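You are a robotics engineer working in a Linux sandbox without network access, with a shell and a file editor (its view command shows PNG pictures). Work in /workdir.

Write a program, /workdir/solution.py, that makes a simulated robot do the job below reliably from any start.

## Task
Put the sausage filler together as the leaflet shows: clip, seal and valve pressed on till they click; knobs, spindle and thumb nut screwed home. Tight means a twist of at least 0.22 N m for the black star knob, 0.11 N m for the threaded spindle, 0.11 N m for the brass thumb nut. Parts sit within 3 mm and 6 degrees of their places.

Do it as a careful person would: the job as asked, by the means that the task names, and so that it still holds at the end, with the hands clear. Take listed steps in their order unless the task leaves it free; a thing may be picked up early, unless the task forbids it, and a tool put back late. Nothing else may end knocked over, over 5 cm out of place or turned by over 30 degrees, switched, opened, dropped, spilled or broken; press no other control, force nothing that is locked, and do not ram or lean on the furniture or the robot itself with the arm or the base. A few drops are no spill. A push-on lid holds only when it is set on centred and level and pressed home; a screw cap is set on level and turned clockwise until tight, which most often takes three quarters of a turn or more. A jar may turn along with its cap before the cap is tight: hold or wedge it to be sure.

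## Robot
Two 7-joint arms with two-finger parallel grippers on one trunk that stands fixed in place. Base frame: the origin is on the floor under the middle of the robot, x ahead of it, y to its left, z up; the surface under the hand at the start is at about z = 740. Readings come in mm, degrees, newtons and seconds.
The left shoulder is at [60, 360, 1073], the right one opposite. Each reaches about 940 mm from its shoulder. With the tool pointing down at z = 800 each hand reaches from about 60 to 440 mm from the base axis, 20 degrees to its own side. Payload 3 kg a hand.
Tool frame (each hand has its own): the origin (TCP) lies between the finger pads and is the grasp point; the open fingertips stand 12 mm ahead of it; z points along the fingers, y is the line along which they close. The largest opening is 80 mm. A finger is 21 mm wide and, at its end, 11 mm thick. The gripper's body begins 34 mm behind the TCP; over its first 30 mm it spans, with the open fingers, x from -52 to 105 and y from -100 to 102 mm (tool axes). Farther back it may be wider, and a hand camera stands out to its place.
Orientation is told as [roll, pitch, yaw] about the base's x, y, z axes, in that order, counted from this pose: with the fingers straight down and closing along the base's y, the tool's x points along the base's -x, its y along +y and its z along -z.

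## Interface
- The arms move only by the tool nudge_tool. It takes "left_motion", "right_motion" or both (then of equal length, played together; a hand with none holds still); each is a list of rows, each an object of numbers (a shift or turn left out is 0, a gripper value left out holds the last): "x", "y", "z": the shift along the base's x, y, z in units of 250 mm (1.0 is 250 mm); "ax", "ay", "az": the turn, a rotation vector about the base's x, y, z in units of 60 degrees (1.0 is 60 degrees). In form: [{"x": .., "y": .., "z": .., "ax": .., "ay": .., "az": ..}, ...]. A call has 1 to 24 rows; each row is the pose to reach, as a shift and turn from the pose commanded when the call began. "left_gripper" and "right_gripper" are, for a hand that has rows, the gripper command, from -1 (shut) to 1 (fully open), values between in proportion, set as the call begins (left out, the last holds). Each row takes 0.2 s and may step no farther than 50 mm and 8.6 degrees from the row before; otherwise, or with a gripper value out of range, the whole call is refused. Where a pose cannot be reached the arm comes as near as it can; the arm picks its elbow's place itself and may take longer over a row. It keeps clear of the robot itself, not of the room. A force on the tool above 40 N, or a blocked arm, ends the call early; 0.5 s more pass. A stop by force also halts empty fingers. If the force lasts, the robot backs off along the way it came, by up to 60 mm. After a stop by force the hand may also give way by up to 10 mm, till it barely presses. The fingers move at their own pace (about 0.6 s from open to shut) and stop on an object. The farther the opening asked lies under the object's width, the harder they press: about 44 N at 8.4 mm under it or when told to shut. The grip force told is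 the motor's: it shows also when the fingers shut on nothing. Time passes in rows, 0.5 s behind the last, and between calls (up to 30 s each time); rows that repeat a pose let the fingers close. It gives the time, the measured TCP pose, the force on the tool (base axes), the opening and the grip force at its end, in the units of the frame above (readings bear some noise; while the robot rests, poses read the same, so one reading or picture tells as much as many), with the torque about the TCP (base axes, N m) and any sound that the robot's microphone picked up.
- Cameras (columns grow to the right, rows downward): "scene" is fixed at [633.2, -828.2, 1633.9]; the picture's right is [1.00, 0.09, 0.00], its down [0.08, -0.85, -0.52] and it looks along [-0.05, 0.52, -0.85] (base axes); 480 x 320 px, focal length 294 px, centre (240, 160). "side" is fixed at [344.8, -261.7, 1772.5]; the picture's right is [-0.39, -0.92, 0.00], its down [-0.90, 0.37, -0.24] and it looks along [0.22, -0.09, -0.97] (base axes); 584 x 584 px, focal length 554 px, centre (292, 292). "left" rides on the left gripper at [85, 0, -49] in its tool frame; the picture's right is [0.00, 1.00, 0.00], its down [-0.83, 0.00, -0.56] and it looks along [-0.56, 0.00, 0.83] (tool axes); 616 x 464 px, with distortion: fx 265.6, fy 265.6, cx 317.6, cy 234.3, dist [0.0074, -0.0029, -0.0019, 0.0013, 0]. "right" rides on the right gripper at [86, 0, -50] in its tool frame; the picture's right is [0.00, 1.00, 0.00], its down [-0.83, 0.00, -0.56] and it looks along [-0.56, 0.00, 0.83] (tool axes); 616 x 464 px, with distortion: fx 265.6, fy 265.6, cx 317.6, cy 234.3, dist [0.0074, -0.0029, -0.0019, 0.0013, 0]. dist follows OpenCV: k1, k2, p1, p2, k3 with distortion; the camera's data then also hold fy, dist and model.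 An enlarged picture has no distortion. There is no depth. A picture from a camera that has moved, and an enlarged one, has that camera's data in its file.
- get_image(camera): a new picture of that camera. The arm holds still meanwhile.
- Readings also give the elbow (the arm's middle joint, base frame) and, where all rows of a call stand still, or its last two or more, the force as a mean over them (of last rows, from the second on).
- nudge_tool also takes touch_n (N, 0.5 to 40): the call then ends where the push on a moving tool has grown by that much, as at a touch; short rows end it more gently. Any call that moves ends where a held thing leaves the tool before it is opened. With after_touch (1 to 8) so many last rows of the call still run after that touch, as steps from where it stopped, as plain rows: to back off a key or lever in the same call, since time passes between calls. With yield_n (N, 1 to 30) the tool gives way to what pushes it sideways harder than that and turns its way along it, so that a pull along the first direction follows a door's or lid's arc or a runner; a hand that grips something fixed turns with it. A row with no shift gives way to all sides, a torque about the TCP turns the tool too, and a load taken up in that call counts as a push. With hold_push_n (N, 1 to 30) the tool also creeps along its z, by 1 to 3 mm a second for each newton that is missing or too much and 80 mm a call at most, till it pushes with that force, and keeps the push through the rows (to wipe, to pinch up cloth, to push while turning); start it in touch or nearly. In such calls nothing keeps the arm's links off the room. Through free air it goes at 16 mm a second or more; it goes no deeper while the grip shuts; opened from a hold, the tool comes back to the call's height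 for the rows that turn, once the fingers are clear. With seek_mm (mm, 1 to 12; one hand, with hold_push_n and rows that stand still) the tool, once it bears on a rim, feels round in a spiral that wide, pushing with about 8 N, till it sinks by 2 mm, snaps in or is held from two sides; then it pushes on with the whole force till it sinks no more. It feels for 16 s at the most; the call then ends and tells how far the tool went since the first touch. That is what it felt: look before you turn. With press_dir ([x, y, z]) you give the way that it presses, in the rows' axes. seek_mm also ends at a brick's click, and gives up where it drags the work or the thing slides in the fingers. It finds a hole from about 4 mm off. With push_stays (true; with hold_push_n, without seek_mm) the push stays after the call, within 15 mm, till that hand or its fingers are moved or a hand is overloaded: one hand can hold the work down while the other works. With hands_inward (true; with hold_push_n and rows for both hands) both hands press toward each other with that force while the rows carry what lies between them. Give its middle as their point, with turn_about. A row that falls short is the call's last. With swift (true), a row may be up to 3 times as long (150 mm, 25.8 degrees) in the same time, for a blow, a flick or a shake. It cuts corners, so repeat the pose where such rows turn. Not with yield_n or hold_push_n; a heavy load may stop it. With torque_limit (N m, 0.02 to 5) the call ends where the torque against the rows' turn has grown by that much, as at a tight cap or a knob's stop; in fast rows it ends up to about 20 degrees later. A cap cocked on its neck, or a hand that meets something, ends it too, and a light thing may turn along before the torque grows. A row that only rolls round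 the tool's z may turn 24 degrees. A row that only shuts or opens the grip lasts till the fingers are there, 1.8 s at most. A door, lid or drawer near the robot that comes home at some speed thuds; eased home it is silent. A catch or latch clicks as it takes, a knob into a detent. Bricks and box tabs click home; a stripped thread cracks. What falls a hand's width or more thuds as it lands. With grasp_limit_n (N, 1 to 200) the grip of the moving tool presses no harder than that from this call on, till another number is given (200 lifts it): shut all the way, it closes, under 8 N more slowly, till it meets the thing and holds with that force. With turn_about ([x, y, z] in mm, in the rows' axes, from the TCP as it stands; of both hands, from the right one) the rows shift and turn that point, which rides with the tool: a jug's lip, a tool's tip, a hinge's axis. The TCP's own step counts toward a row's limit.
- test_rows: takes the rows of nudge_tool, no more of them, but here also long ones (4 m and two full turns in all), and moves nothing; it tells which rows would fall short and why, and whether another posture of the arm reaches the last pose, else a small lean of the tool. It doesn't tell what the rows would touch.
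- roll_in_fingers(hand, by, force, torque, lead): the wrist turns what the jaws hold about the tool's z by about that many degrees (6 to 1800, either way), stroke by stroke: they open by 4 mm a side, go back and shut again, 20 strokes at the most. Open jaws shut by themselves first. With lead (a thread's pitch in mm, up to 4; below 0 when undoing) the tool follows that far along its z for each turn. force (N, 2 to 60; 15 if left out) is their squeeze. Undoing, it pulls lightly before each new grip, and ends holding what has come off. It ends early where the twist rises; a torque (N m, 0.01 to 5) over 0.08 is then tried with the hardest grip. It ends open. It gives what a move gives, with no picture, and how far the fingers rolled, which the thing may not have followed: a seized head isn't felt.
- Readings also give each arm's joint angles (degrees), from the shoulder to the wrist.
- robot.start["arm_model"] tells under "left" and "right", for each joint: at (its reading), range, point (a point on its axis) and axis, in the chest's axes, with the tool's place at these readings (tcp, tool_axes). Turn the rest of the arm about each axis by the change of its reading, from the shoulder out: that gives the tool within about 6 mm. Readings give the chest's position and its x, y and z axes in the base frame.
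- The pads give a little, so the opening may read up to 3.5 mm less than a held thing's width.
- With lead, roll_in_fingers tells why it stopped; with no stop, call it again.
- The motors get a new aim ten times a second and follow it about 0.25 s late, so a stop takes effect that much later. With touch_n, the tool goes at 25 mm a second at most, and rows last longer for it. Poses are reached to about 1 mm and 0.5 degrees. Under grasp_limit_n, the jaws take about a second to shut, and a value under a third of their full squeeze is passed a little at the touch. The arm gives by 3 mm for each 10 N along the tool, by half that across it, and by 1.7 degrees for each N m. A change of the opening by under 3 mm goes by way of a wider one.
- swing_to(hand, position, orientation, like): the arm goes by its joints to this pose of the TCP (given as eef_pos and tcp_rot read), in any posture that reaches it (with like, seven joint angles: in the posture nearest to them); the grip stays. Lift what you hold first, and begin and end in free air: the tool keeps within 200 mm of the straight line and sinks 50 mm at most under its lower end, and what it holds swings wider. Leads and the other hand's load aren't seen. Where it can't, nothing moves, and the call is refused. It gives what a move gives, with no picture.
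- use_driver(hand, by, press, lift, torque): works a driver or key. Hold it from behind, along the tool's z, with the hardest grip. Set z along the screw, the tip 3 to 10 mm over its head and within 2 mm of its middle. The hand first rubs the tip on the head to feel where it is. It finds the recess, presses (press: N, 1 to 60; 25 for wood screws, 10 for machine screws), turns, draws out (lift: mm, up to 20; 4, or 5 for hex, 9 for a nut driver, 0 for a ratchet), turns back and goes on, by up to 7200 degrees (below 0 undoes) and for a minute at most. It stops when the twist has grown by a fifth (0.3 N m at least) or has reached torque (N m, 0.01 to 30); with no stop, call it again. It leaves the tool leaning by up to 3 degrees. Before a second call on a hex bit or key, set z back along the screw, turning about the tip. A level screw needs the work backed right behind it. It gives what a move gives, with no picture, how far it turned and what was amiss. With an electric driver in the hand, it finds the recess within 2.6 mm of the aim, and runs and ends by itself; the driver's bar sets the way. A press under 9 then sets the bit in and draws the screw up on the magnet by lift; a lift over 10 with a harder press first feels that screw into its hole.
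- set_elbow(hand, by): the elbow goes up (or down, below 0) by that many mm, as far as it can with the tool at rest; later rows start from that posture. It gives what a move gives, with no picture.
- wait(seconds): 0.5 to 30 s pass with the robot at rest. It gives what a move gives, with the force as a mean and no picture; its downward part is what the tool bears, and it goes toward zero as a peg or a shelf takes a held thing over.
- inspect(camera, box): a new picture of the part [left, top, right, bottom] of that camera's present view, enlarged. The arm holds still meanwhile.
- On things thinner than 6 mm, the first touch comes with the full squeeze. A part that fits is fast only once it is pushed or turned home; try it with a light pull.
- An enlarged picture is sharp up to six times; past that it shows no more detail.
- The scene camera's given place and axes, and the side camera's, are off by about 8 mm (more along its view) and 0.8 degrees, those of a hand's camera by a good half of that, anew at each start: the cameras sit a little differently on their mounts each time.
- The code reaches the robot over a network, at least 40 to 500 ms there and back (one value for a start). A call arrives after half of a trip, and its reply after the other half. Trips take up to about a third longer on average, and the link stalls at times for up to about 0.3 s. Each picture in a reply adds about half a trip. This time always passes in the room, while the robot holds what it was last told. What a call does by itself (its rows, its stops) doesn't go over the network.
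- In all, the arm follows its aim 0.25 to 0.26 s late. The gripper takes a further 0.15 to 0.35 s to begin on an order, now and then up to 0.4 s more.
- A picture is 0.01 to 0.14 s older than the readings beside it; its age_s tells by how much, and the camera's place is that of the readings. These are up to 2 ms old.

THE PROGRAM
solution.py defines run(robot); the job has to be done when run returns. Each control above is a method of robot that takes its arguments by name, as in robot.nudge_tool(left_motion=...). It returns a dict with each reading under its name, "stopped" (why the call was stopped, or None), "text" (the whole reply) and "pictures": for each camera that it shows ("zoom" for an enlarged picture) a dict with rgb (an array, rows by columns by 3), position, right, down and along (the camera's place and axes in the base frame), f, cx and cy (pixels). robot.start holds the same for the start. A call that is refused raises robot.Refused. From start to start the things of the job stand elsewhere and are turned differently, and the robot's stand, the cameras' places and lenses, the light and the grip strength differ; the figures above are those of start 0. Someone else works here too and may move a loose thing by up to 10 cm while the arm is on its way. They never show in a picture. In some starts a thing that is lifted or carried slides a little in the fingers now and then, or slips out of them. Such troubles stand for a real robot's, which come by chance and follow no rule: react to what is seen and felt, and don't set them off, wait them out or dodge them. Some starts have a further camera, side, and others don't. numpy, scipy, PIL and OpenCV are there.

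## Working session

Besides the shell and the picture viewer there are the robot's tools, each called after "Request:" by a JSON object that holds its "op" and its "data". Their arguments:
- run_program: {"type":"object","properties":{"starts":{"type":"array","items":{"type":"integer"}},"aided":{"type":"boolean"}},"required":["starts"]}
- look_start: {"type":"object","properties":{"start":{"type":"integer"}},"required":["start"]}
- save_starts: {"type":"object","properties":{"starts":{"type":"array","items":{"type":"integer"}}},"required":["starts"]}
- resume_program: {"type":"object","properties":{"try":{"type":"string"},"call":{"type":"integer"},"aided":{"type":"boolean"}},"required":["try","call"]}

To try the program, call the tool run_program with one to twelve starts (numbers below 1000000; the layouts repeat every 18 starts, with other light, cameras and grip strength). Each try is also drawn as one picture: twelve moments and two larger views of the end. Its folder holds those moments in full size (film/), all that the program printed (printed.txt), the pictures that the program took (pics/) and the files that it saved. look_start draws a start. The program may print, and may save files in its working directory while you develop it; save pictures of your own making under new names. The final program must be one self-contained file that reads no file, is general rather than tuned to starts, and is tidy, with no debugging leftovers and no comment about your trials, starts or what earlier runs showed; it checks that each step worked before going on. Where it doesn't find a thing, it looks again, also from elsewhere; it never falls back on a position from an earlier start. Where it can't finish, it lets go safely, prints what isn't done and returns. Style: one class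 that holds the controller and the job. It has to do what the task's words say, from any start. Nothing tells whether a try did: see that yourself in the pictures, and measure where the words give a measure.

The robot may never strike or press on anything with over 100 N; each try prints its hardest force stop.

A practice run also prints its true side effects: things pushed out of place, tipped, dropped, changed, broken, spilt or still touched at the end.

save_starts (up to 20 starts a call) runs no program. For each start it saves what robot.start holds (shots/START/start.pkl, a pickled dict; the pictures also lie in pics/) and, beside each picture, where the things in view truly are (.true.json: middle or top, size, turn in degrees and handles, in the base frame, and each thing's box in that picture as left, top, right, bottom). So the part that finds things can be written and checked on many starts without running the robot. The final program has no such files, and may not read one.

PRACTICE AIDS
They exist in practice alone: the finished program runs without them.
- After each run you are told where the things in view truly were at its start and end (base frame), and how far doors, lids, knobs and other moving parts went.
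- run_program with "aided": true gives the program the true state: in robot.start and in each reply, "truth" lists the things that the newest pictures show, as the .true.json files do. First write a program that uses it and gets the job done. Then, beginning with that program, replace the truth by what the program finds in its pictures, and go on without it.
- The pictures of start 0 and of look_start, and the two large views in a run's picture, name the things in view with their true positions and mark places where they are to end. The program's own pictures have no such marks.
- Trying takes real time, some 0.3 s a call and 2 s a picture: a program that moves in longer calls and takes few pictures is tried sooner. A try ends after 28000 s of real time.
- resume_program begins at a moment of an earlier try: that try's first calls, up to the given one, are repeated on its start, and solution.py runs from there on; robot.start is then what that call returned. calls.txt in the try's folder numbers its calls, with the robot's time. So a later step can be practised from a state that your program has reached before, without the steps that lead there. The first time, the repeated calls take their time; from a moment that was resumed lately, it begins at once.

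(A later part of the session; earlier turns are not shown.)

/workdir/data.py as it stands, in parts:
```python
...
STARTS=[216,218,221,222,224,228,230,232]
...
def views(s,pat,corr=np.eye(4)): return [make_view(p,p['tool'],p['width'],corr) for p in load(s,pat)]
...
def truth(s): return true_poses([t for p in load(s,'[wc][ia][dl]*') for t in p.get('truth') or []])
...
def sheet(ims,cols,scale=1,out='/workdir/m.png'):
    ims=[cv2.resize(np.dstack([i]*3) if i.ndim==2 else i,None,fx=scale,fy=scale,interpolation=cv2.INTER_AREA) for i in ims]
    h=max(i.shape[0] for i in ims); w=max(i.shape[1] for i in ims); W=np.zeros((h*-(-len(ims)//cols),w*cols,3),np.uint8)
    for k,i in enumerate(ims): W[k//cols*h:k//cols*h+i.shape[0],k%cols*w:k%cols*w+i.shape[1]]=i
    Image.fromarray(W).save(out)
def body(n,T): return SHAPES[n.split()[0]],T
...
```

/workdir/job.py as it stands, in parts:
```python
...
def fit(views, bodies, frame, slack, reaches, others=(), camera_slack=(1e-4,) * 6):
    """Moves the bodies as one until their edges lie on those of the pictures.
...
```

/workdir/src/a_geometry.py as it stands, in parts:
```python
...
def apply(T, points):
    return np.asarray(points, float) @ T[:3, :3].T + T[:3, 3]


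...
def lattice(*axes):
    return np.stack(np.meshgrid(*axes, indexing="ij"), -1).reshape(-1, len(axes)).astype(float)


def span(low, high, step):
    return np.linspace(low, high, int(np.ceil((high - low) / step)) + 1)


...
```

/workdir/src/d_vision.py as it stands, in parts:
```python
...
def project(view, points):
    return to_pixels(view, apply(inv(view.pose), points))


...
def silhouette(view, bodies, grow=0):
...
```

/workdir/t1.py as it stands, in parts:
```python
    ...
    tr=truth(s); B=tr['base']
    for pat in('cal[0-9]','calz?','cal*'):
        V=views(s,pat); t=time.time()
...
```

```bash
cd /workdir; cat devlib.py; cat exp.py; cat solution.py
```

```text
import numpy as np, pickle, json
from scipy.spatial.transform import Rotation as Rot
from PIL import Image
R0=np.diag([-1.,1.,-1.])
def Rof(rpy): return Rot.from_euler('xyz',rpy,degrees=True).as_matrix()@R0
def rpy_of(R): return Rot.from_matrix(R@R0).as_euler('xyz',degrees=True)
def proj(p,X):
    d=np.asarray(X,float)-p['position']; z=d@p['along']
    return np.stack([p['cx']+p['f']*(d@p['right'])/z,p['cy']+p.get('fy',p['f'])*(d@p['down'])/z],-1)
class Dev:
    def __init__(s,robot):
        s.r=robot; s.last=robot.start; s.n=0; s.truth={}; s.note(robot.start)
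        if 'right_tcp_rot' not in robot.start: s.note(robot.wait(seconds=.5))
    def note(s,r):
        if 'left_eef_pos' in r: s.last=r
        for t in r.get('truth') or []:
            n=t['name']
            if n=='black star knob':
                n='knob0' if 'knob0' not in s.truth or np.linalg.norm(np.subtract(s.truth['knob0']['centre'],t['centre']))<20 else 'knob1'
            s.truth[n]=t
        return r
    def swing(s,h,p,rpy,**k):
        return s.note(s.r.swing_to(hand=h,position=[float(x) for x in p],orientation=[float(x) for x in rpy],**k))
    def save(s,name,pic,**extra):
        Image.fromarray(pic['rgb']).save(name+'.png'); pickle.dump(dict(pic,**extra),open(name+'.pkl','wb'))
    def shot(s,h,name):
        r=s.note(s.r.get_image(camera=h)); p=r['pictures'][h]; s.save(name,p,truth=r.get('truth')); return p
    def zoom(s,h,box,name):
        r=s.note(s.r.inspect(camera=h,box=[int(b) for b in box])); p=r['pictures']['zoom']; s.save(name,p,truth=r.get('truth')); return p
CAM=np.array([85,0,-49.])
def look(d,h,X,yaw,elev,dist,size,name,pitch=0,zmin=830):
    """camera sees X from elevation elev at distance dist; hand yaw"""
    X=np.array(X,float); a=np.radians(yaw); e=np.radians(elev)
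    C=X+dist*np.array([-np.cos(a)*np.cos(e),-np.sin(a)*np.cos(e),np.sin(e)])
    R=Rof([0,pitch,yaw]); P=C-R@CAM
    P[2]=max(P[2],zmin)
    cur=np.array(d.last[h+'_eef_pos'])
    try:
        if cur[2]<990: d.swing(h,[cur[0],cur[1],1000],d.last[h+'_tcp_rot'])
        d.swing(h,[P[0],P[1],max(P[2],1000)],[0,pitch,yaw])
        if P[2]<1000: d.swing(h,P,[0,pitch,yaw])
    except d.r.Refused as ex:
        print(name,'refused',ex); return
    C=np.array(d.last[h+'_eef_pos'])+R@CAM
    p=dict(position=C,right=R@[0,1,0],down=R@[-.827,0,-.562],along=R@[-.562,0,.827],f=265.6,cx=317.6,cy=234.3)
    u,v=proj(p,X); w=max(103,265.6*size/((X-C)@p['along'])); hh=w*464/616
    u=np.clip(u,w/2,616-w/2); v=np.clip(v,hh/2,464-hh/2)
    return d.zoom(h,[u-w/2,v-hh/2,u+w/2,v+hh/2],name)
from vis import pose,apply,inv
np.set_printoptions(precision=2,suppress=True,linewidth=160)
def tool(p,yaw=0,pitch=0,roll=0):
    T=np.eye(4); T[:3,:3]=Rof([roll,pitch,yaw]); T[:3,3]=p; return T
def tcp(d,h): 
    T=np.eye(4); T[:3,:3]=Rof(d.last[h+'_tcp_rot']); T[:3,3]=d.last[h+'_eef_pos']; return T
STD=('time','left_','right_','chest','left joints','right joints')
def extra(r): return ' | '.join(l for l in r['text'].split('\n') if not l.startswith(STD))
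def show(d,h,tag=''):
    r=d.last; print(tag,np.array(r[h+'_eef_pos']),r[h+'_tcp_rot'],'F',r[h+'_contact_force'],'M',r[h+'_torque'],'w',r[h+'_width'],r[h+'_finger_force'],extra(r))
def rel(d,h,dp=(0,0,0),rv=(0,0,0),step=40,hold=0,w=None,tag=None,astep=8,**k):
    dp=np.array(dp,float); rv=np.array(rv,float)
    n=max(1,int(np.ceil(max(np.linalg.norm(dp)/step,np.linalg.norm(rv)/astep))))
    calls=int(np.ceil((n+hold)/24)); n=int(np.ceil(n/calls))
    for c in range(calls):
        rows=[dict(zip(['x','y','z','ax','ay','az'],map(float,np.r_[dp/250,rv/60]*min(i,n)/n/calls))) for i in range(1,n+1+(hold if c==calls-1 else 0))][:24]
        kk=dict(k); kk[h+'_motion']=rows
        if w is not None: kk[h+'_gripper']=w/40-1
        r=d.note(d.r.nudge_tool(**kk))
        if r['stopped']: break
    if tag is not None or r['stopped']: show(d,h,tag or '')
    return r
def goto(d,h,T,fine=0,**k):
    for i in range(1+fine):
        C=tcp(d,h); rv=Rot.from_matrix(T[:3,:3]@C[:3,:3].T).as_rotvec(degrees=True)
        r=rel(d,h,T[:3,3]-C[:3,3],rv,**k)
    return r
def up(T,z): T=T.copy(); T[2,3]+=z; return T
def atz(T,z): T=T.copy(); T[2,3]=z; return T
def sw(d,h,T,**k): return d.swing(h,T[:3,3],rpy_of(T[:3,:3]),**k)
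def dirv(a): return np.array([np.cos(np.radians(a)),np.sin(np.radians(a)),0])
def tr(d,n):
    t=[t for t in d.last.get('truth') or [] if n in t['name']]; print('   truth',[(x['name'],x['centre'],x['yaw'],x['tilt']) for x in t])
def snap(d,h,name,X=None,size=120):
    if X is None: X=tcp(d,h)[:3,3]
    T=tcp(d,h); R=T[:3,:3]; C=apply(T,CAM)
    p=dict(position=C,right=R@[0,1,0],down=R@[-.827,0,-.562],along=R@[-.562,0,.827],f=265.6,cx=317.6,cy=234.3)
    u,v=proj(p,X); w=min(616,max(103,265.6*size/((X-C)@p['along']))); hh=w*464/616
    u=np.clip(u,w/2,616-w/2); v=np.clip(v,hh/2,464-hh/2)
    return d.zoom(h,[u-w/2,v-hh/2,u+w/2,v+hh/2],name)
def settle(d,h,T,tol=0.7,n=8,**k):
    for i in range(n):
        C=tcp(d,h); e=T[:3,3]-C[:3,3]; rv=Rot.from_matrix(T[:3,:3]@C[:3,:3].T).as_rotvec(degrees=True)
        if np.linalg.norm(e[:2])<tol and abs(e[2])<1.5*tol and np.linalg.norm(rv)<.5: break
        if rel(d,h,e*(1 if np.linalg.norm(e)>5 else .7),rv,step=15,hold=1,**k)['stopped']: raise SystemExit
    return i
def travel(d,h,T,z=1020,w=None):
    C=tcp(d,h)
    if C[2,3]<z-5: goto(d,h,atz(C,z),step=25)
    sw(d,h,atz(T,z))
    if w: rel(d,h,hold=2,w=w)
def pick(d,h,T,w,z=1020,**k):
    travel(d,h,T,z,w); goto(d,h,up(T,25),step=25); settle(d,h,up(T,20)); goto(d,h,T,step=7); settle(d,h,T)
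    rel(d,h,hold=5,w=0,tag='grip',**k)
def TT(d,n,dy=0,dx=0):
    t=[t for k,t in d.truth.items() if n in k][0]; T=pose((*t['centre'][:2],740),t['yaw']); return T@pose((dx,dy,0))
from devlib import *
h='right'
B=pose((655,-135,740),-92)@pose((0,-5.5,0))
def release(d,w,lift=40):
    rel(d,h,hold=3,w=w); rel(d,h,(0,0,lift),step=10)
def barrel(d):
    A=pose((626,86,740),-161)@pose((0,12.3,0)); G=tool((0,-39.5,92),180)
    pick(d,h,A@G,24)
    rel(d,h,(0,0,30),step=8,hold=3,tag='lifted'); snap(d,h,'b1',size=200); tr(d,'barrel')
    travel(d,h,B@G); snap(d,h,'b2',size=200); tr(d,'barrel')
    T=up(B@G,18); goto(d,h,up(T,25),step=15); settle(d,h,up(T,22)); snap(d,h,'b3',apply(B,(0,0,30)),size=200); tr(d,'barrel')
    rel(d,h,(0,0,-28),step=2,touch_n=8,tag='touch'); print(T[:3,3])
    release(d,24,80)
    snap(d,h,'b4',apply(B,(0,0,60)),size=200); tr(d,'barrel')
def nozzle(d):
    N=pose((480,-177,754),98)@pose(rotvec=(0,-96.8,0))@pose((0,0,-28.5))   # origin flange face, z to tip
    G=np.eye(4); G[:3,:3]=np.c_[[0,0,1],[0,1,0],[-1,0,0]]; G[:3,3]=(0,0,35)
    T=N@G; print(rpy_of(T[:3,:3]),T[:3,3])
    pick(d,h,T,44)
    rel(d,h,(0,0,30),step=8,hold=3,tag='lifted'); snap(d,h,'n1',size=140); tr(d,'nozzle')
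    T=B@tool((0,-65.5-35,39),90); out=-B[:3,1]
    P=T.copy(); P[:3,3]+=out*28
    travel(d,h,P); goto(d,h,up(P,20),step=20); settle(d,h,P); snap(d,h,'n2',apply(B,(0,-75,39)),size=90); tr(d,'nozzle')
    for i in range(3): rel(d,h,-out*12,step=2,touch_n=8,tag='push'); print(apply(inv(T),tcp(d,h)[:3,3]))
    snap(d,h,'n3',apply(B,(0,-75,39)),size=90); tr(d,'nozzle')
    release(d,40,60)
    snap(d,h,'n4',apply(B,(0,-75,39)),size=160); tr(d,'nozzle')
def seek(d,push,mm=4,tag='seek',n=4,**k):
    d.note(d.r.nudge_tool(right_motion=[{}]*n,hold_push_n=push,seek_mm=mm,**k)); show(d,h,tag)
def nozzle2(d):
    T=B@tool((0,-65.5-35,41.8),90); out=-B[:3,1]
    P=T.copy(); P[:3,3]+=out*28
    travel(d,h,P); goto(d,h,up(P,20),step=20); settle(d,h,P)
    rel(d,h,-out*34,step=2,touch_n=8,tag='push'); print(apply(inv(T),tcp(d,h)[:3,3]))
    if apply(inv(T),tcp(d,h)[:3,3])[0]>3:
        seek(d,12,press_dir=[float(x) for x in -out]); print(apply(inv(T),tcp(d,h)[:3,3]))
    snap(d,h,'n3',apply(B,(0,-75,39)),size=90); tr(d,'nozzle')
    release(d,40,60)
    snap(d,h,'n4',apply(B,(0,-75,39)),size=160); tr(d,'nozzle')
def clip(d):
    C=pose((719,-333,740),108); G=tool((0,0,43),90,0)@pose(rotvec=(0,0,0))
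    G=pose((0,0,42))@pose(rotvec=(25,0,0))@tool((0,0,0),90)
    T=C@pose(yaw=180)@G; print(rpy_of(T[:3,:3]))
    pick(d,h,T,56)
    rel(d,h,(0,0,30),step=8,hold=3,tag='lifted'); snap(d,h,'c1',size=100); tr(d,'clip')
    T=B@pose((0,-65.5,41.8+17-32))@G
    travel(d,h,T); goto(d,h,up(T,50),step=20); settle(d,h,up(T,34)); snap(d,h,'c2',apply(B,(0,-66,55)),size=100); tr(d,'clip')
    rel(d,h,(0,0,-42),step=2,touch_n=6,tag='touch'); print(tcp(d,h)[:3,3]-T[:3,3])
    snap(d,h,'c3',apply(B,(0,-66,55)),size=100); tr(d,'clip')
    rel(d,h,(0,0,-20),step=1,touch_n=25,tag='press'); print(tcp(d,h)[:3,3]-T[:3,3])
    release(d,56,40);snap(d,h,'c4',apply(B,(0,-66,55)),size=100); tr(d,'clip')
def piston(d):
    C=pose((357,84,740),-1); G=tool((0,0,34),240)
    pick(d,h,C@G,40)
    rel(d,h,(0,0,30),step=8,hold=3,tag='lifted'); snap(d,h,'p1',size=130); tr(d,'piston')
    T=B@pose((0,0,90),-60+180)@G
    T=B@pose((0,0,90),-60)@G; T=T@pose(yaw=0)
    travel(d,h,T); goto(d,h,up(T,50),step=20); settle(d,h,up(T,36)); snap(d,h,'p2',apply(B,(0,0,120)),size=130); tr(d,'piston')
    rel(d,h,(0,0,-44),step=2,touch_n=6,tag='touch'); print(tcp(d,h)[:3,3]-T[:3,3])
    if tcp(d,h)[2,3]-T[2,3]>6: seek(d,10); print(tcp(d,h)[:3,3]-T[:3,3])
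    snap(d,h,'p3',apply(B,(0,0,110)),size=130); tr(d,'piston')
    release(d,30,60);snap(d,h,'p4',apply(B,(0,0,110)),size=130); tr(d,'piston')
def zb(d): return round(tcp(d,h)[2,3]-740,1)
def seal(d):
    C=pose((460,133,740),0); G=tool((0,0,16),88)
    pick(d,h,C@G,80)
    rel(d,h,(0,0,30),step=8,hold=3,tag='lifted'); snap(d,h,'s1',size=130); tr(d,'seal')
    T=B@pose((0,0,115),180)@tool((0,0,16),0)
    travel(d,h,T); goto(d,h,up(T,40),step=20); settle(d,h,up(T,22)); snap(d,h,'s2',apply(B,(0,0,125)),size=130); tr(d,'seal')
    rel(d,h,(0,0,-30),step=2,touch_n=5,tag='touch'); print(tcp(d,h)[:3,3]-T[:3,3],zb(d))
    snap(d,h,'s3',apply(B,(0,0,115)),size=130); tr(d,'seal')
    release(d,80,25);snap(d,h,'s4',apply(B,(0,0,110)),size=130); tr(d,'seal')
    rel(d,h,hold=3,w=44); settle(d,h,up(T,8))
    rel(d,h,(0,0,-30),step=2,touch_n=5,tag='touch'); print(tcp(d,h)[:3,3]-T[:3,3],zb(d))
    snap(d,h,'s5',apply(B,(0,0,110)),size=130); tr(d,'seal')
    rel(d,h,(0,0,-20),step=1,touch_n=25,tag='press'); print(tcp(d,h)[:3,3]-T[:3,3],zb(d))
    snap(d,h,'s6',apply(B,(0,0,110)),size=130); tr(d,'seal')
    rel(d,h,(0,0,60),step=10)
def valve(d):
    C=pose((522,-314,796),-108-90); G=tool((0,0,5),0)
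    pick(d,h,C@G,30)
    rel(d,h,(0,0,30),step=5,hold=3,tag='lifted'); snap(d,h,'v1',size=80); tr(d,'valve')
    T=B@pose((0,0,125),-61)@pose((22.5,0,0))@G
    print(rpy_of(T[:3,:3]))
    travel(d,h,T); goto(d,h,up(T,40),step=20); settle(d,h,up(T,16)); snap(d,h,'v2',apply(T,(0,0,35)),size=80); tr(d,'valve')
    rel(d,h,(0,0,-24),step=1.5,touch_n=4,tag='touch'); print(tcp(d,h)[:3,3]-T[:3,3],zb(d))
    snap(d,h,'v3',apply(T,(0,0,25)),size=80); tr(d,'valve')
    if tcp(d,h)[2,3]-T[2,3]>5: seek(d,10); print(tcp(d,h)[:3,3]-T[:3,3]); tr(d,'valve')
    release(d,17,25);snap(d,h,'v4',apply(T,(0,0,25)),size=80); tr(d,'valve')
    rel(d,h,hold=3,w=0); T=T@pose((-4,0,0)); settle(d,h,up(T,18))
    rel(d,h,(0,0,-24),step=1.5,touch_n=10,tag='touch'); print(tcp(d,h)[:3,3]-T[:3,3],zb(d))
    snap(d,h,'v5',apply(T,(0,0,25)),size=80); tr(d,'valve')
    rel(d,h,(0,0,60),step=10)
def bar(d):
    C=pose((378,-417,740),-114+180); G=tool((0,0,14),0)
    pick(d,h,C@G,56)
    rel(d,h,(0,0,30),step=8,hold=3,tag='lifted'); snap(d,h,'g1',size=250); tr(d,'bar')
    T=B@pose((0,0,134),180)@G
    travel(d,h,T); goto(d,h,up(T,50),step=20); settle(d,h,up(T,32)); snap(d,h,'g2',size=250); tr(d,'bar')
    rel(d,h,(0,0,-40),step=2,touch_n=5,tag='touch'); print(tcp(d,h)[:3,3]-T[:3,3],zb(d))
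    if tcp(d,h)[2,3]-T[2,3]>5: seek(d,10); print(tcp(d,h)[:3,3]-T[:3,3])
    snap(d,h,'g3',size=250); tr(d,'bar')
    release(d,50,60);snap(d,h,'g4',T[:3,3],size=250); tr(d,'bar')
def roll(d,by,tag='roll',**k):
    t=d.last['time']; d.note(d.r.roll_in_fingers(hand=h,by=by,**k)); show(d,h,tag+' %.0fs'%(d.last['time']-t))
def knob(d,xy,yaw,side):
    C=pose((*xy,740),yaw); G=tool((0,0,22),0)
    pick(d,h,C@G,56)
    rel(d,h,(0,0,30),step=8,hold=3,tag='lifted'); snap(d,h,'k1',size=80); tr(d,'star')
    T=B@pose((75*side,0,148),90)@G
    travel(d,h,T); goto(d,h,up(T,40),step=20); settle(d,h,up(T,18)); snap(d,h,'k2',apply(T,(0,0,22)),size=80); tr(d,'star')
    rel(d,h,(0,0,-24),step=1.5,touch_n=4,tag='touch'); print(tcp(d,h)[:3,3]-T[:3,3],zb(d))
    snap(d,h,'k3',apply(T,(0,0,22)),size=80); tr(d,'star')
    return T
def screw(d,name,lead,torque,n=6,by=360):
    for i in range(n):
        roll(d,by,lead=lead,torque=torque); tr(d,name)
        snap(d,h,'r%d'%i,size=80)
def spindle(d):
    C=pose((571.5,-330,744),-108+90); G=tool((0,0,91),0)
    pick(d,h,C@G,44)
    rel(d,h,(0,0,45),step=4,hold=3,tag='lifted'); snap(d,h,'sp1',apply(tcp(d,h),(0,0,30)),size=180); tr(d,'threaded')
    T=B@pose((0,0,148),90)@G
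    travel(d,h,T,z=1060); settle(d,h,up(T,8)); snap(d,h,'sp2',apply(T,(0,0,90)),size=80); tr(d,'threaded')
    rel(d,h,(0,0,-30),step=1.5,touch_n=4,tag='touch'); print(tcp(d,h)[:3,3]-T[:3,3],zb(d))
    snap(d,h,'sp3',apply(T,(0,0,90)),size=80); tr(d,'threaded')
    return T
def turn(d,deg,step=23.9,wait=0,w=None,dz=0,tag=None,hold=0,**k):
    n=int(np.ceil(abs(deg)/step)); rows=[{}]*wait+[dict(az=-deg*min(i,n)/n/60,z=dz*min(i,n)/n/250) for i in range(1,n+1+hold)]
    if w is not None: k['right_gripper']=w/40-1
    t=d.last['time']; r=d.note(d.r.nudge_tool(right_motion=rows,**k))
    if tag is not None: show(d,h,tag+' %.1fs j7 %.0f'%(d.last['time']-t,d.last[h+'_joint angles'][6]))
    return r
def trn(d,n,i=0):
    t=[t for t in d.last.get('truth') or [] if n in t['name']]; print('   ',[(x['centre'],x['yaw'],x['tilt']) for x in t])
def mz(d,n=3):
    v=[d.last[h+'_torque'][2]]+[d.note(d.r.wait(seconds=.5))[h+'_torque'][2] for i in range(n-1)]
    return v
def rundown(d,name,lead,w,limit,grasp,n=10):
    T=tcp(d,h); z=T[2,3]
    for i in range(n):
        j7=d.last[h+'_joint angles'][6]; span=100-j7
        r=turn(d,span,wait=4 if i else 0,w=0,dz=-lead*span/360,torque_limit=limit,grasp_limit_n=grasp,tag='fw'); snap(d,h,name+str(i),apply(tcp(d,h),(0,0,30)),size=160); trn(d,name)
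        if r['stopped']: break
        turn(d,-(d.last[h+'_joint angles'][6]+190),wait=2,w=w)
def crank(d):
    snap(d,h,'sq',apply(B,(0,0,232)),size=60); t=[t for t in d.last['truth'] if 'threaded' in t['name']][0]
    C=pose((598,-562,740),-27)@pose((-32,0,0)); G=tool((0,0,14),0)
    pick(d,h,C@G,50)
    rel(d,h,(0,0,30),step=8,hold=3,tag='lifted'); snap(d,h,'cr1',size=160); tr(d,'crank')
    yaw=(t['yaw']+45)%90-45
    T=pose((*t['centre'][:2],t['centre'][2]-59+94.8),yaw)@G
    travel(d,h,T,z=1060); goto(d,h,up(T,40),step=20); settle(d,h,up(T,29)); snap(d,h,'cr2',apply(T,(0,0,22)),size=80); tr(d,'crank')
    rel(d,h,(0,0,-36),step=2,touch_n=4,tag='touch'); print(tcp(d,h)[:3,3]-T[:3,3],zb(d))
    if tcp(d,h)[2,3]-T[2,3]>4: seek(d,8); print(tcp(d,h)[:3,3]-T[:3,3])
    snap(d,h,'cr3',apply(T,(0,0,12)),size=80); tr(d,'crank')
    release(d,44,50);snap(d,h,'cr4',T[:3,3],size=160); tr(d,'crank')
    return T
def nut(d,S):
    C=pose((405,-256,740),0); G=tool((0,0,21),0)
    pick(d,h,C@G,44)
    rel(d,h,(0,0,30),step=8,hold=3,tag='lifted'); snap(d,h,'u1',size=80); tr(d,'nut')
    T=pose(S[:3,3]-(0,0,2),60)@G
    travel(d,h,T,z=1060); goto(d,h,up(T,30),step=20); settle(d,h,up(T,18)); snap(d,h,'u2',apply(T,(0,0,22)),size=80); tr(d,'nut')
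    rel(d,h,(0,0,-24),step=1.5,touch_n=4,tag='touch'); print(tcp(d,h)[:3,3]-T[:3,3],zb(d))
    snap(d,h,'u3',apply(T,(0,0,22)),size=80); tr(d,'nut')
    return T
import sys; sys.path.insert(0,'/workdir')
from devlib import *
def save(d,name,box=(0,0,616,464)):
    h='right'; r=d.r.inspect(camera=h,box=list(box)); p=r['pictures']['zoom']
    d.save(name,p,truth=r.get('truth'),tool=tcp(d,h),width=d.last[h+'_width'])
def run(robot):
    d=Dev(robot); h='right'; S=np.array([60,-360.])
    d.swing('left',[250,700,1120],[0,0,30])
    for i,y in enumerate((-640,-440,-240,-40,160)):
        th=np.degrees(np.arctan2(y+360-130,530)); T=tool((0,0,0),th-75,24); T[:3,3]=np.array([590,y,1190])-T[:3,:3]@CAM
        goto(d,h,T,w=80); save(d,f'wide{i}')
    B=TT(d,'filler base',-5.5); X=apply(B,(0,0,60)); th=np.degrees(np.arctan2(*(B[:2,3]-S)[::-1]))
    for i,(t,pitch,el) in enumerate(((-80,0,62),(0,0,62),(90,25,75),(175,25,85),(175,-10,55))):
        T=tool((0,0,0),th+t,pitch); C=X+260*(np.array([0,0,np.sin(np.radians(el))])-dirv(th+t)*np.cos(np.radians(el))); T[:3,3]=C-T[:3,:3]@CAM
        T[2,3]=max(T[2,3],960)
        if i==0: goto(d,h,atz(T,1090))
        goto(d,h,T); save(d,f'cal{i}'); 
        snap(d,h,f'calz{i}',X,230)
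    rel(d,h,hold=4,w=0); save(d,'shut')
```

```bash
cd /workdir; cat > t2.py <<'E'
from data import *
ims=[]
for s in (216,221):
    for v in views(s,'wide?'): ims.append(v.rgb)
    ims.append(np.zeros_like(ims[0]))
sheet(ims,3,1)
E
python t2.py; cat lay.py | head -60; ls runs/025_start216 runs/024_start108 shots | head -120
```

```text
import json,glob,numpy as np,cv2
from vis import pose,apply
def things(s):
    T={}
    for f in sorted(glob.glob(f'shots/{s}/pics/*.true.json')):
        for t in json.load(open(f))['things']: T[(t['name'],tuple(t['centre']))]=t
    return list(T.values())
if __name__=='__main__':
    tiles=[]; k=.36
    for s in range(18):
        im=np.full((int(850*k),int(1350*k),3),255,np.uint8)
        px=lambda P:np.int32(np.c_[(500-P[:,1])*k,(1050-P[:,0])*k])
        for y in(360,-360): cv2.circle(im,tuple(map(int,px(np.array([[60,y]]))[0])),int(800*k),(200,200,200))
        for t in things(s):
            n=t['name']; a,b,c=np.array(t['size'])/2
            if 'nozzle'==n.split()[-1]: a=c
            T=pose((*t['centre'][:2],0),t['yaw'])
            col=(0,0,0)
            for key,cc in dict(green=(0,130,0),red=(0,0,255),orange=(0,140,255),blue=(255,0,0),brass=(0,190,220),white=(180,180,180),barrel=(200,120,200),block=(60,110,160),spindle=(255,160,0),crank=(120,0,0),crown=(255,0,255)).items():
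                if key in n: col=cc; break
            if any(w in n for w in('seal','piston','knob','nut','valve','threaded')): cv2.circle(im,tuple(map(int,px(T[None,:3,3])[0])),int(a*k),col,2)
            else: cv2.polylines(im,[px(apply(T,[(a,b,0),(-a,b,0),(-a,-b,0),(a,-b,0)]))],True,col,2 if 'leaf' not in n else 1)
            if 'filler base' in n: cv2.polylines(im,[px(apply(T,[(0,0,0),(0,-180,0)]))],True,(0,0,255),1)
        cv2.putText(im,str(s),(5,20),0,.7,(0,0,0),2); im[-1]=0; im[:,-1]=0; tiles.append(im)
    cv2.imwrite('m.png',np.vstack([np.hstack(tiles[i:i+3]) for i in range(0,18,3)]))
    for s in range(18):
        print(s,{t['foot_top_z'][0] for t in things(s) if 'base' in t['name']},[(t['name'],t['centre'],t['size'],t['yaw']) for t in things(s) if 'leaf' in t['name'] or 'crown knob' in t['name'] or 'round' in t['name']])
runs/024_start108:
calls.txt
film
film.png
pics
printed.txt
solution.py
wide0.pkl
wide0.png
wide1.pkl
wide1.png
wide2.pkl
wide2.png
z01_green_bridge_bar.pkl
z01_green_bridge_bar.png
z02_red_nozzle_clip.pkl
z02_red_nozzle_clip.png
z03_black_star_knob.pkl
z03_black_star_knob.png
z04_brass_thumb_nut.pkl
z04_brass_thumb_nut.png
z05_spindle_block.pkl
z05_spindle_block.png
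z06_green_filler_base.pkl
z06_green_filler_base.png
z07_white_nozzle.pkl
z07_white_nozzle.png
z08_crank.pkl
z08_crank.png
z09_orange_seal_ring.pkl
z09_orange_seal_ring.png
z10_black_star_knob.pkl
z10_black_star_knob.png
z11_filled_steel_barrel.pkl
z11_filled_steel_barrel.png
z12_white_piston.pkl
z12_white_piston.png
z13_black_crown_knob.pkl
z13_black_crown_knob.png
z14_three-armed_crown.pkl
z14_three-armed_crown.png
z15_steel_skewer.pkl
z15_steel_skewer.png

runs/025_start216:
cal0.pkl
cal0.png
cal1.pkl
cal1.png
cal2.pkl
cal2.png
cal3.pkl
cal3.png
cal4.pkl
cal4.png
calls.txt
calz0.pkl
calz0.png
calz1.pkl
calz1.png
calz2.pkl
calz2.png
calz3.pkl
calz3.png
calz4.pkl
calz4.png
film
film.png
pics
printed.txt
shut.pkl
shut.png
solution.py
wide0.pkl
wide0.png
wide1.pkl
wide1.png
wide2.pkl
wide2.png
wide3.pkl
wide3.png
wide4.pkl
wide4.png

shots:
0
1
10
1016
11
12
123456
13
14
15
16
17
18
19
2
20
27
3
34
4
5
5000
6
7
77777
8
9
999
```

View /workdir/m.png

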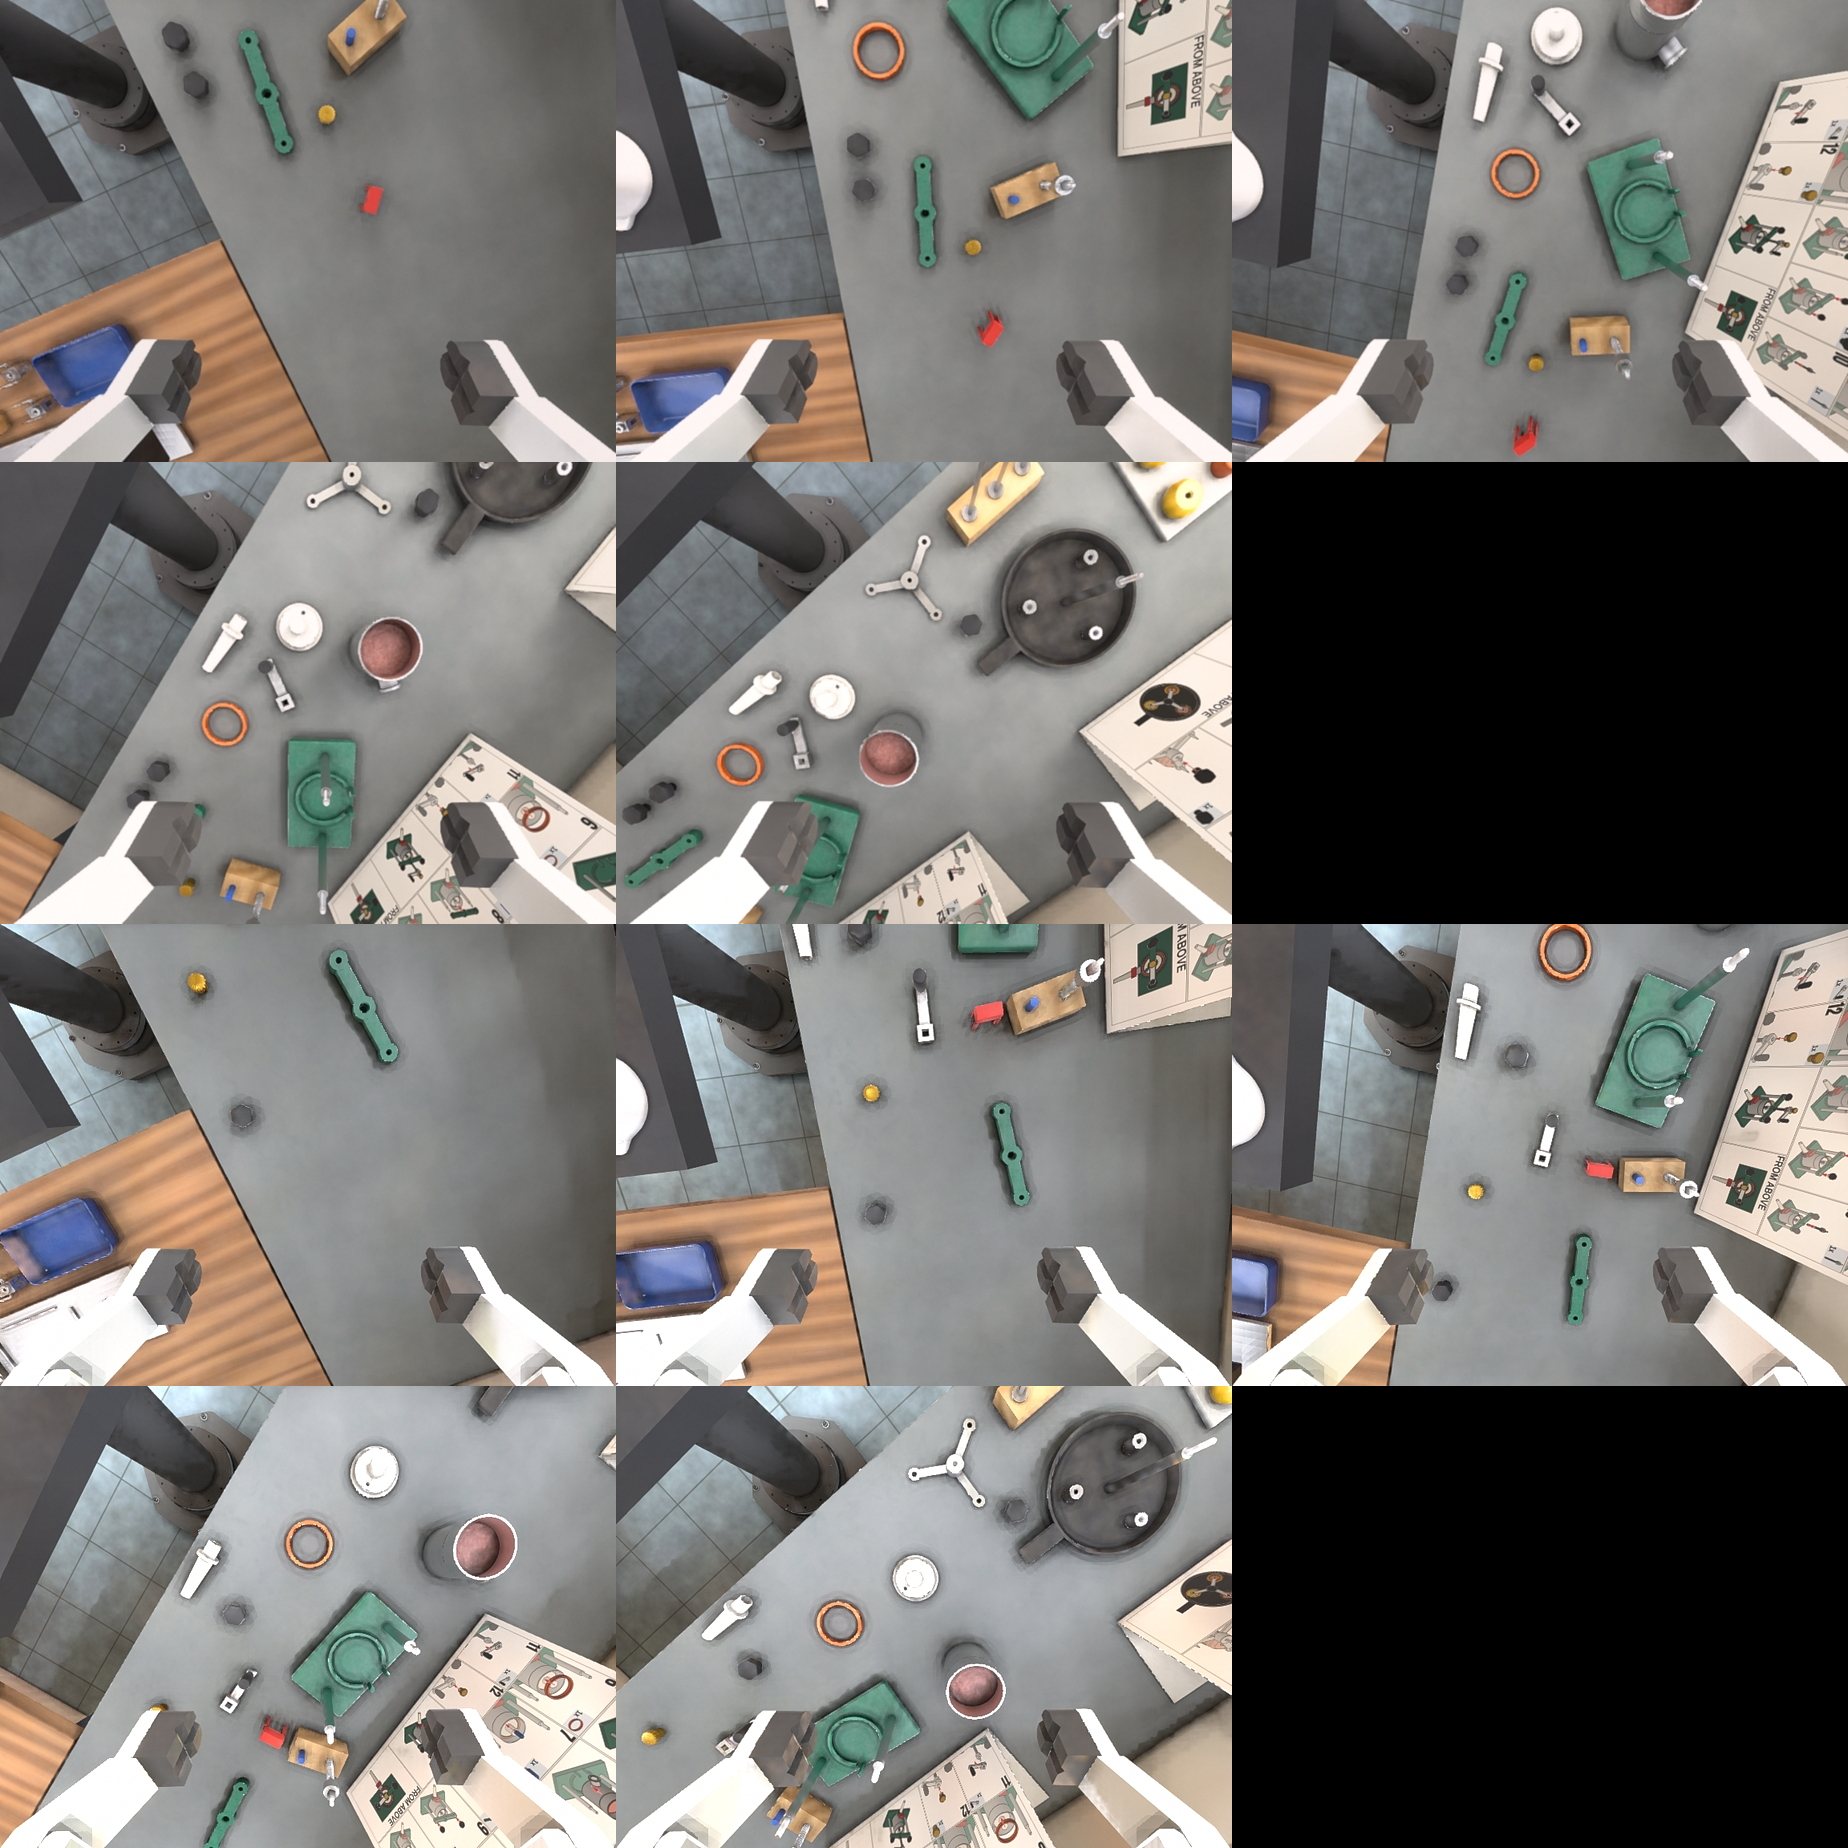

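```bash
cd /workdir; python lay.py | cut -c1-330
```

```text
0 {740.0} [('black crown knob', [598.0, 215.0, 753.0], [33.0, 33.0, 26.0], -90.0)]
1 {740.0} [('black crown knob', [548.0, 265.0, 753.0], [33.0, 33.0, 26.0], -90.0), ('sausage filler leaflet', [872.0, -146.0, 873.0], [420.0, 193.0, 265.0], -86.0)]
2 {740.0} [('sausage filler leaflet', [1003.0, -93.0, 873.0], [420.0, 193.0, 265.0], -95.0)]
3 {740.0} [('black crown knob', [548.0, 315.0, 753.0], [33.0, 33.0, 26.0], -90.0), ('sausage filler leaflet', [905.0, -199.0, 873.0], [420.0, 193.0, 265.0], -82.0)]
4 {740.0} [('black crown knob', [498.0, 315.0, 753.0], [33.0, 33.0, 26.0], -90.0)]
5 {740.0} [('black crown knob', [598.0, 315.0, 753.0], [33.0, 33.0, 26.0], -90.0)]
6 {740.0} [('black crown knob', [498.0, 315.0, 753.0], [33.0, 33.0, 26.0], -90.0)]
7 {740.0} []
8 {740.0} [('black crown knob', [498.0, 115.0, 753.0], [33.0, 33.0, 26.0], -90.0)]
9 {740.0} []
10 {740.0} [('sausage filler leaflet', [826.0, -176.0, 873.0], [420.0, 193.0, 265.0], -92.0), ('black crown knob', [448.0, 265.0, 753.0], [33.0, 33.0, 26.0], -90.0)]
11 {740.0} [('sausage filler leaflet', [879.0, -171.0, 873.0], [420.0, 193.0, 265.0], -89.0), ('black crown knob', [498.0, 315.0, 753.0], [33.0, 33.0, 26.0], -90.0)]
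12 {740.0} [('black crown knob', [448.0, 315.0, 753.0], [33.0, 33.0, 26.0], -90.0), ('sausage filler leaflet', [801.0, -222.0, 873.0], [420.0, 193.0, 265.0], -86.0)]
13 {740.0} [('black crown knob', [598.0, 315.0, 753.0], [33.0, 33.0, 26.0], -90.0)]
14 {740.0} []
15 {740.0} [('black crown knob', [598.0, 315.0, 753.0], [33.0, 33.0, 26.0], -90.0)]
16 {740.0} []
17 {740.0} []
```

View /workdir/m.png

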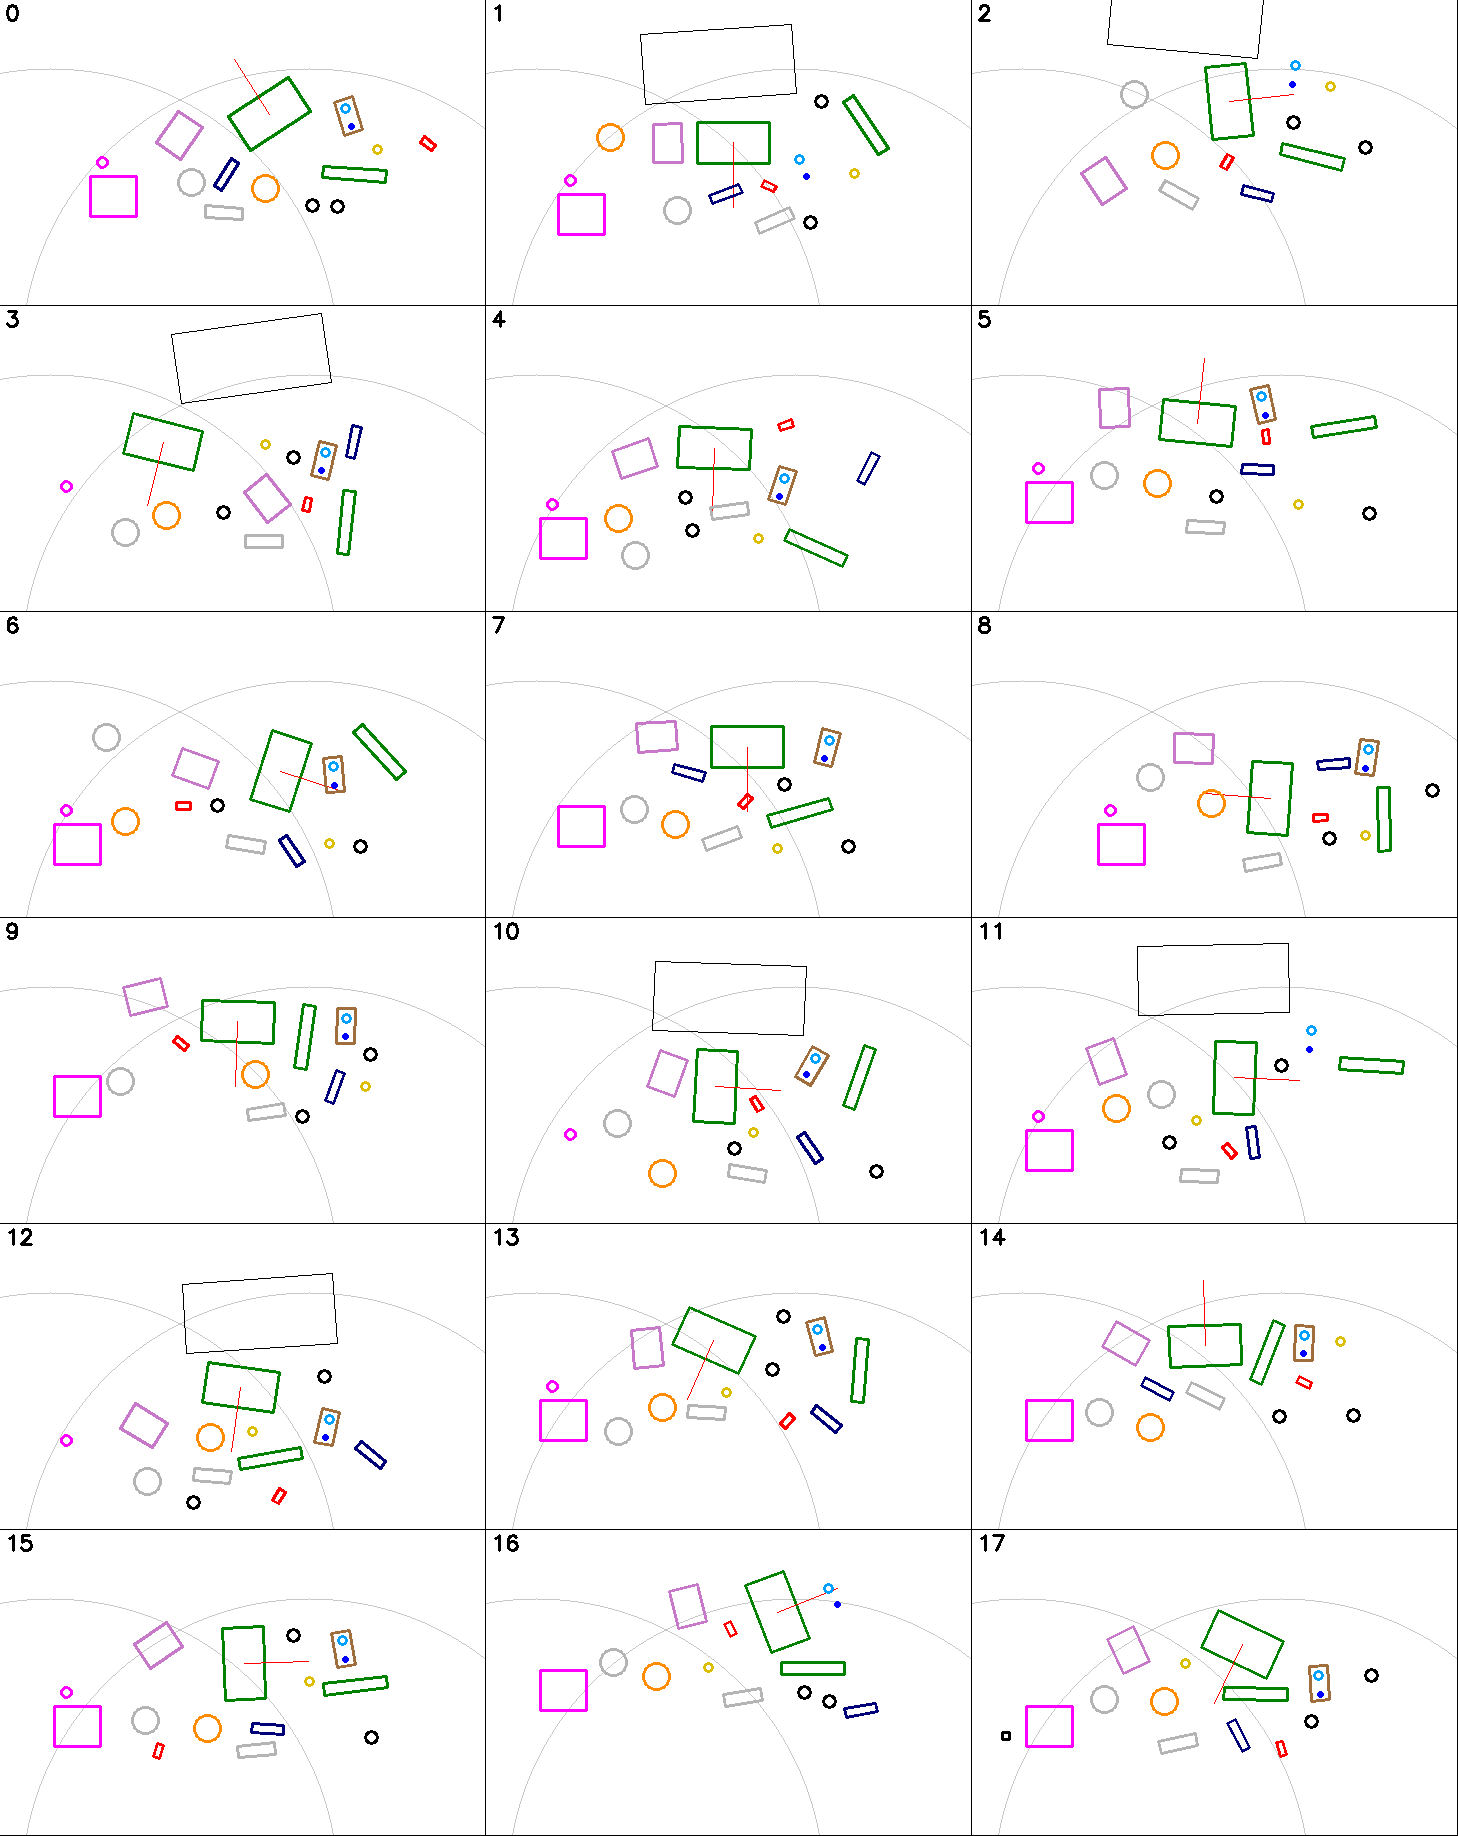

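```bash
cd /workdir; cat > t3.py <<'E'
from data import *
import collections
C={}
for s in STARTS:
    tr=truth(s); B=tr['base']
    C[s]=fit(views(s,'cal[0-9]'),[body('base',B)],B,(.1,.1,.1,0,0,.3),(8,6,4,3,2,1.5,1.5),camera_slack=(3,3,7,.6,.6,.6)).camera
pickle.dump(C,open('corr.pkl','wb'))
spots=dict(base=[(60,30,20),(-60,30,20),(0,0,20),(90,-30,20)],bridge=[(40,0,14),(-40,0,14)],clip=[(0,0,48),(8,0,48),(-8,0,48)],seal=[(34,0,9),(-34,0,9),(0,34,9),(0,-34,9)],nut=[(0,0,22),(5,0,22)],block=[(15,0,34),(-15,0,34)],valve=[(0,0,30)],barrel=[(0,0,70),(10,0,70)],piston=[(0,0,40),(0,22,15),(0,-22,15)],nozzle=[(9,0,30),(9,0,50)],crank=[(30,0,6),(45,0,6)],knob=[(0,0,26),(8,0,26)])
R=collections.defaultdict(list)
for s in STARTS:
    tr=truth(s)
    for v in views(s,'wide?',C[s]):
        L=np.log(cv2.GaussianBlur(v.rgb.astype(np.float32),(0,0),.7)+8); g=silhouette(v,v.gripper,3)
        F=np.dstack([L[...,0]-L[...,1],L[...,2]-L[...,1],L.mean(2)])
        P=project(v,lattice(span(450,800,10),span(-800,300,10),[740])); P=P[(P>0).all(1)&(P<v.size).all(1)].astype(int); P=P[~g[P[:,1],P[:,0]]]
        t=F[P[:,1],P[:,0]]; m=np.median(t,0); R['table'].append(m); R['tablemad'].append(np.percentile(abs(t-m),60,axis=0))
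        loc=np.log(cv2.medianBlur(v.rgb[...,1],71)+8.)
        for n,T in tr.items():
            n=n.split()[0]
            if n not in spots: continue
            P=project(v,apply(T,spots[n])); P=P[(P>0).all(1)&(P<v.size).all(1)].astype(int); P=P[~g[P[:,1],P[:,0]]]
            for u,w in P: R[n].append(np.r_[F[w,u,:2]-m[:2],F[w,u,2]-m[2],F[w,u,2]-loc[w,u]])
for n,r in R.items(): print(n,len(r),*np.percentile(r,[5,50,95],axis=0).T)
E
python t3.py
```

```text
table 40 [-0.07 -0.03  0.  ] [-0.04  0.    0.09] [4.78 4.95 5.14]
tablemad 40 [0.01 0.01 0.01] [0.01 0.01 0.02] [0.06 0.1  0.2 ]
bridge 58 [-0.51 -0.39 -0.32] [-0.16 -0.12 -0.09] [-0.3  -0.14  0.01] [-0.24 -0.12  0.01]
clip 77 [0.8  0.92 1.11] [-0.1  -0.05 -0.03] [-0.24 -0.08  0.11] [-0.21 -0.01  0.15]
valve 25 [-0.37 -0.27 -0.19] [0.41 0.48 0.53] [-0.21 -0.03  0.1 ] [-0.17  0.01  0.21]
knob 111 [0.01 0.02 0.04] [0.   0.02 0.04] [-0.64 -0.42 -0.26] [-0.61 -0.41 -0.27]
nut 61 [0.05 0.25 0.29] [-1.01 -0.91 -0.67] [-0.44  0.04  0.34] [-0.35  0.01  0.42]
block 52 [0.2  0.22 0.23] [-0.32 -0.29 -0.25] [-0.02  0.14  0.23] [0.01 0.22 0.29]
base 104 [-0.46 -0.34 -0.26] [-0.14 -0.11 -0.07] [-0.33 -0.13 -0.01] [-0.23 -0.06  0.08]
seal 95 [0.28 0.46 0.62] [-0.51 -0.37 -0.26] [-0.36  0.11  0.26] [-0.38  0.02  0.13]
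nozzle 57 [0.01 0.04 0.06] [-0.05 -0.01  0.03] [0.43 0.6  0.73] [0.4  0.48 0.63]
piston 55 [0.01 0.04 0.06] [-0.06 -0.01  0.03] [0.43 0.56 0.71] [0.3  0.43 0.62]
crank 58 [0.02 0.03 0.05] [-0.04 -0.    0.02] [-0.43  0.51  0.68] [-0.39  0.47  0.64]
barrel 36 [0.27 0.32 0.36] [-0.05 -0.03 -0.  ] [-0.1   0.05  0.13] [0.11 0.25 0.38]
```

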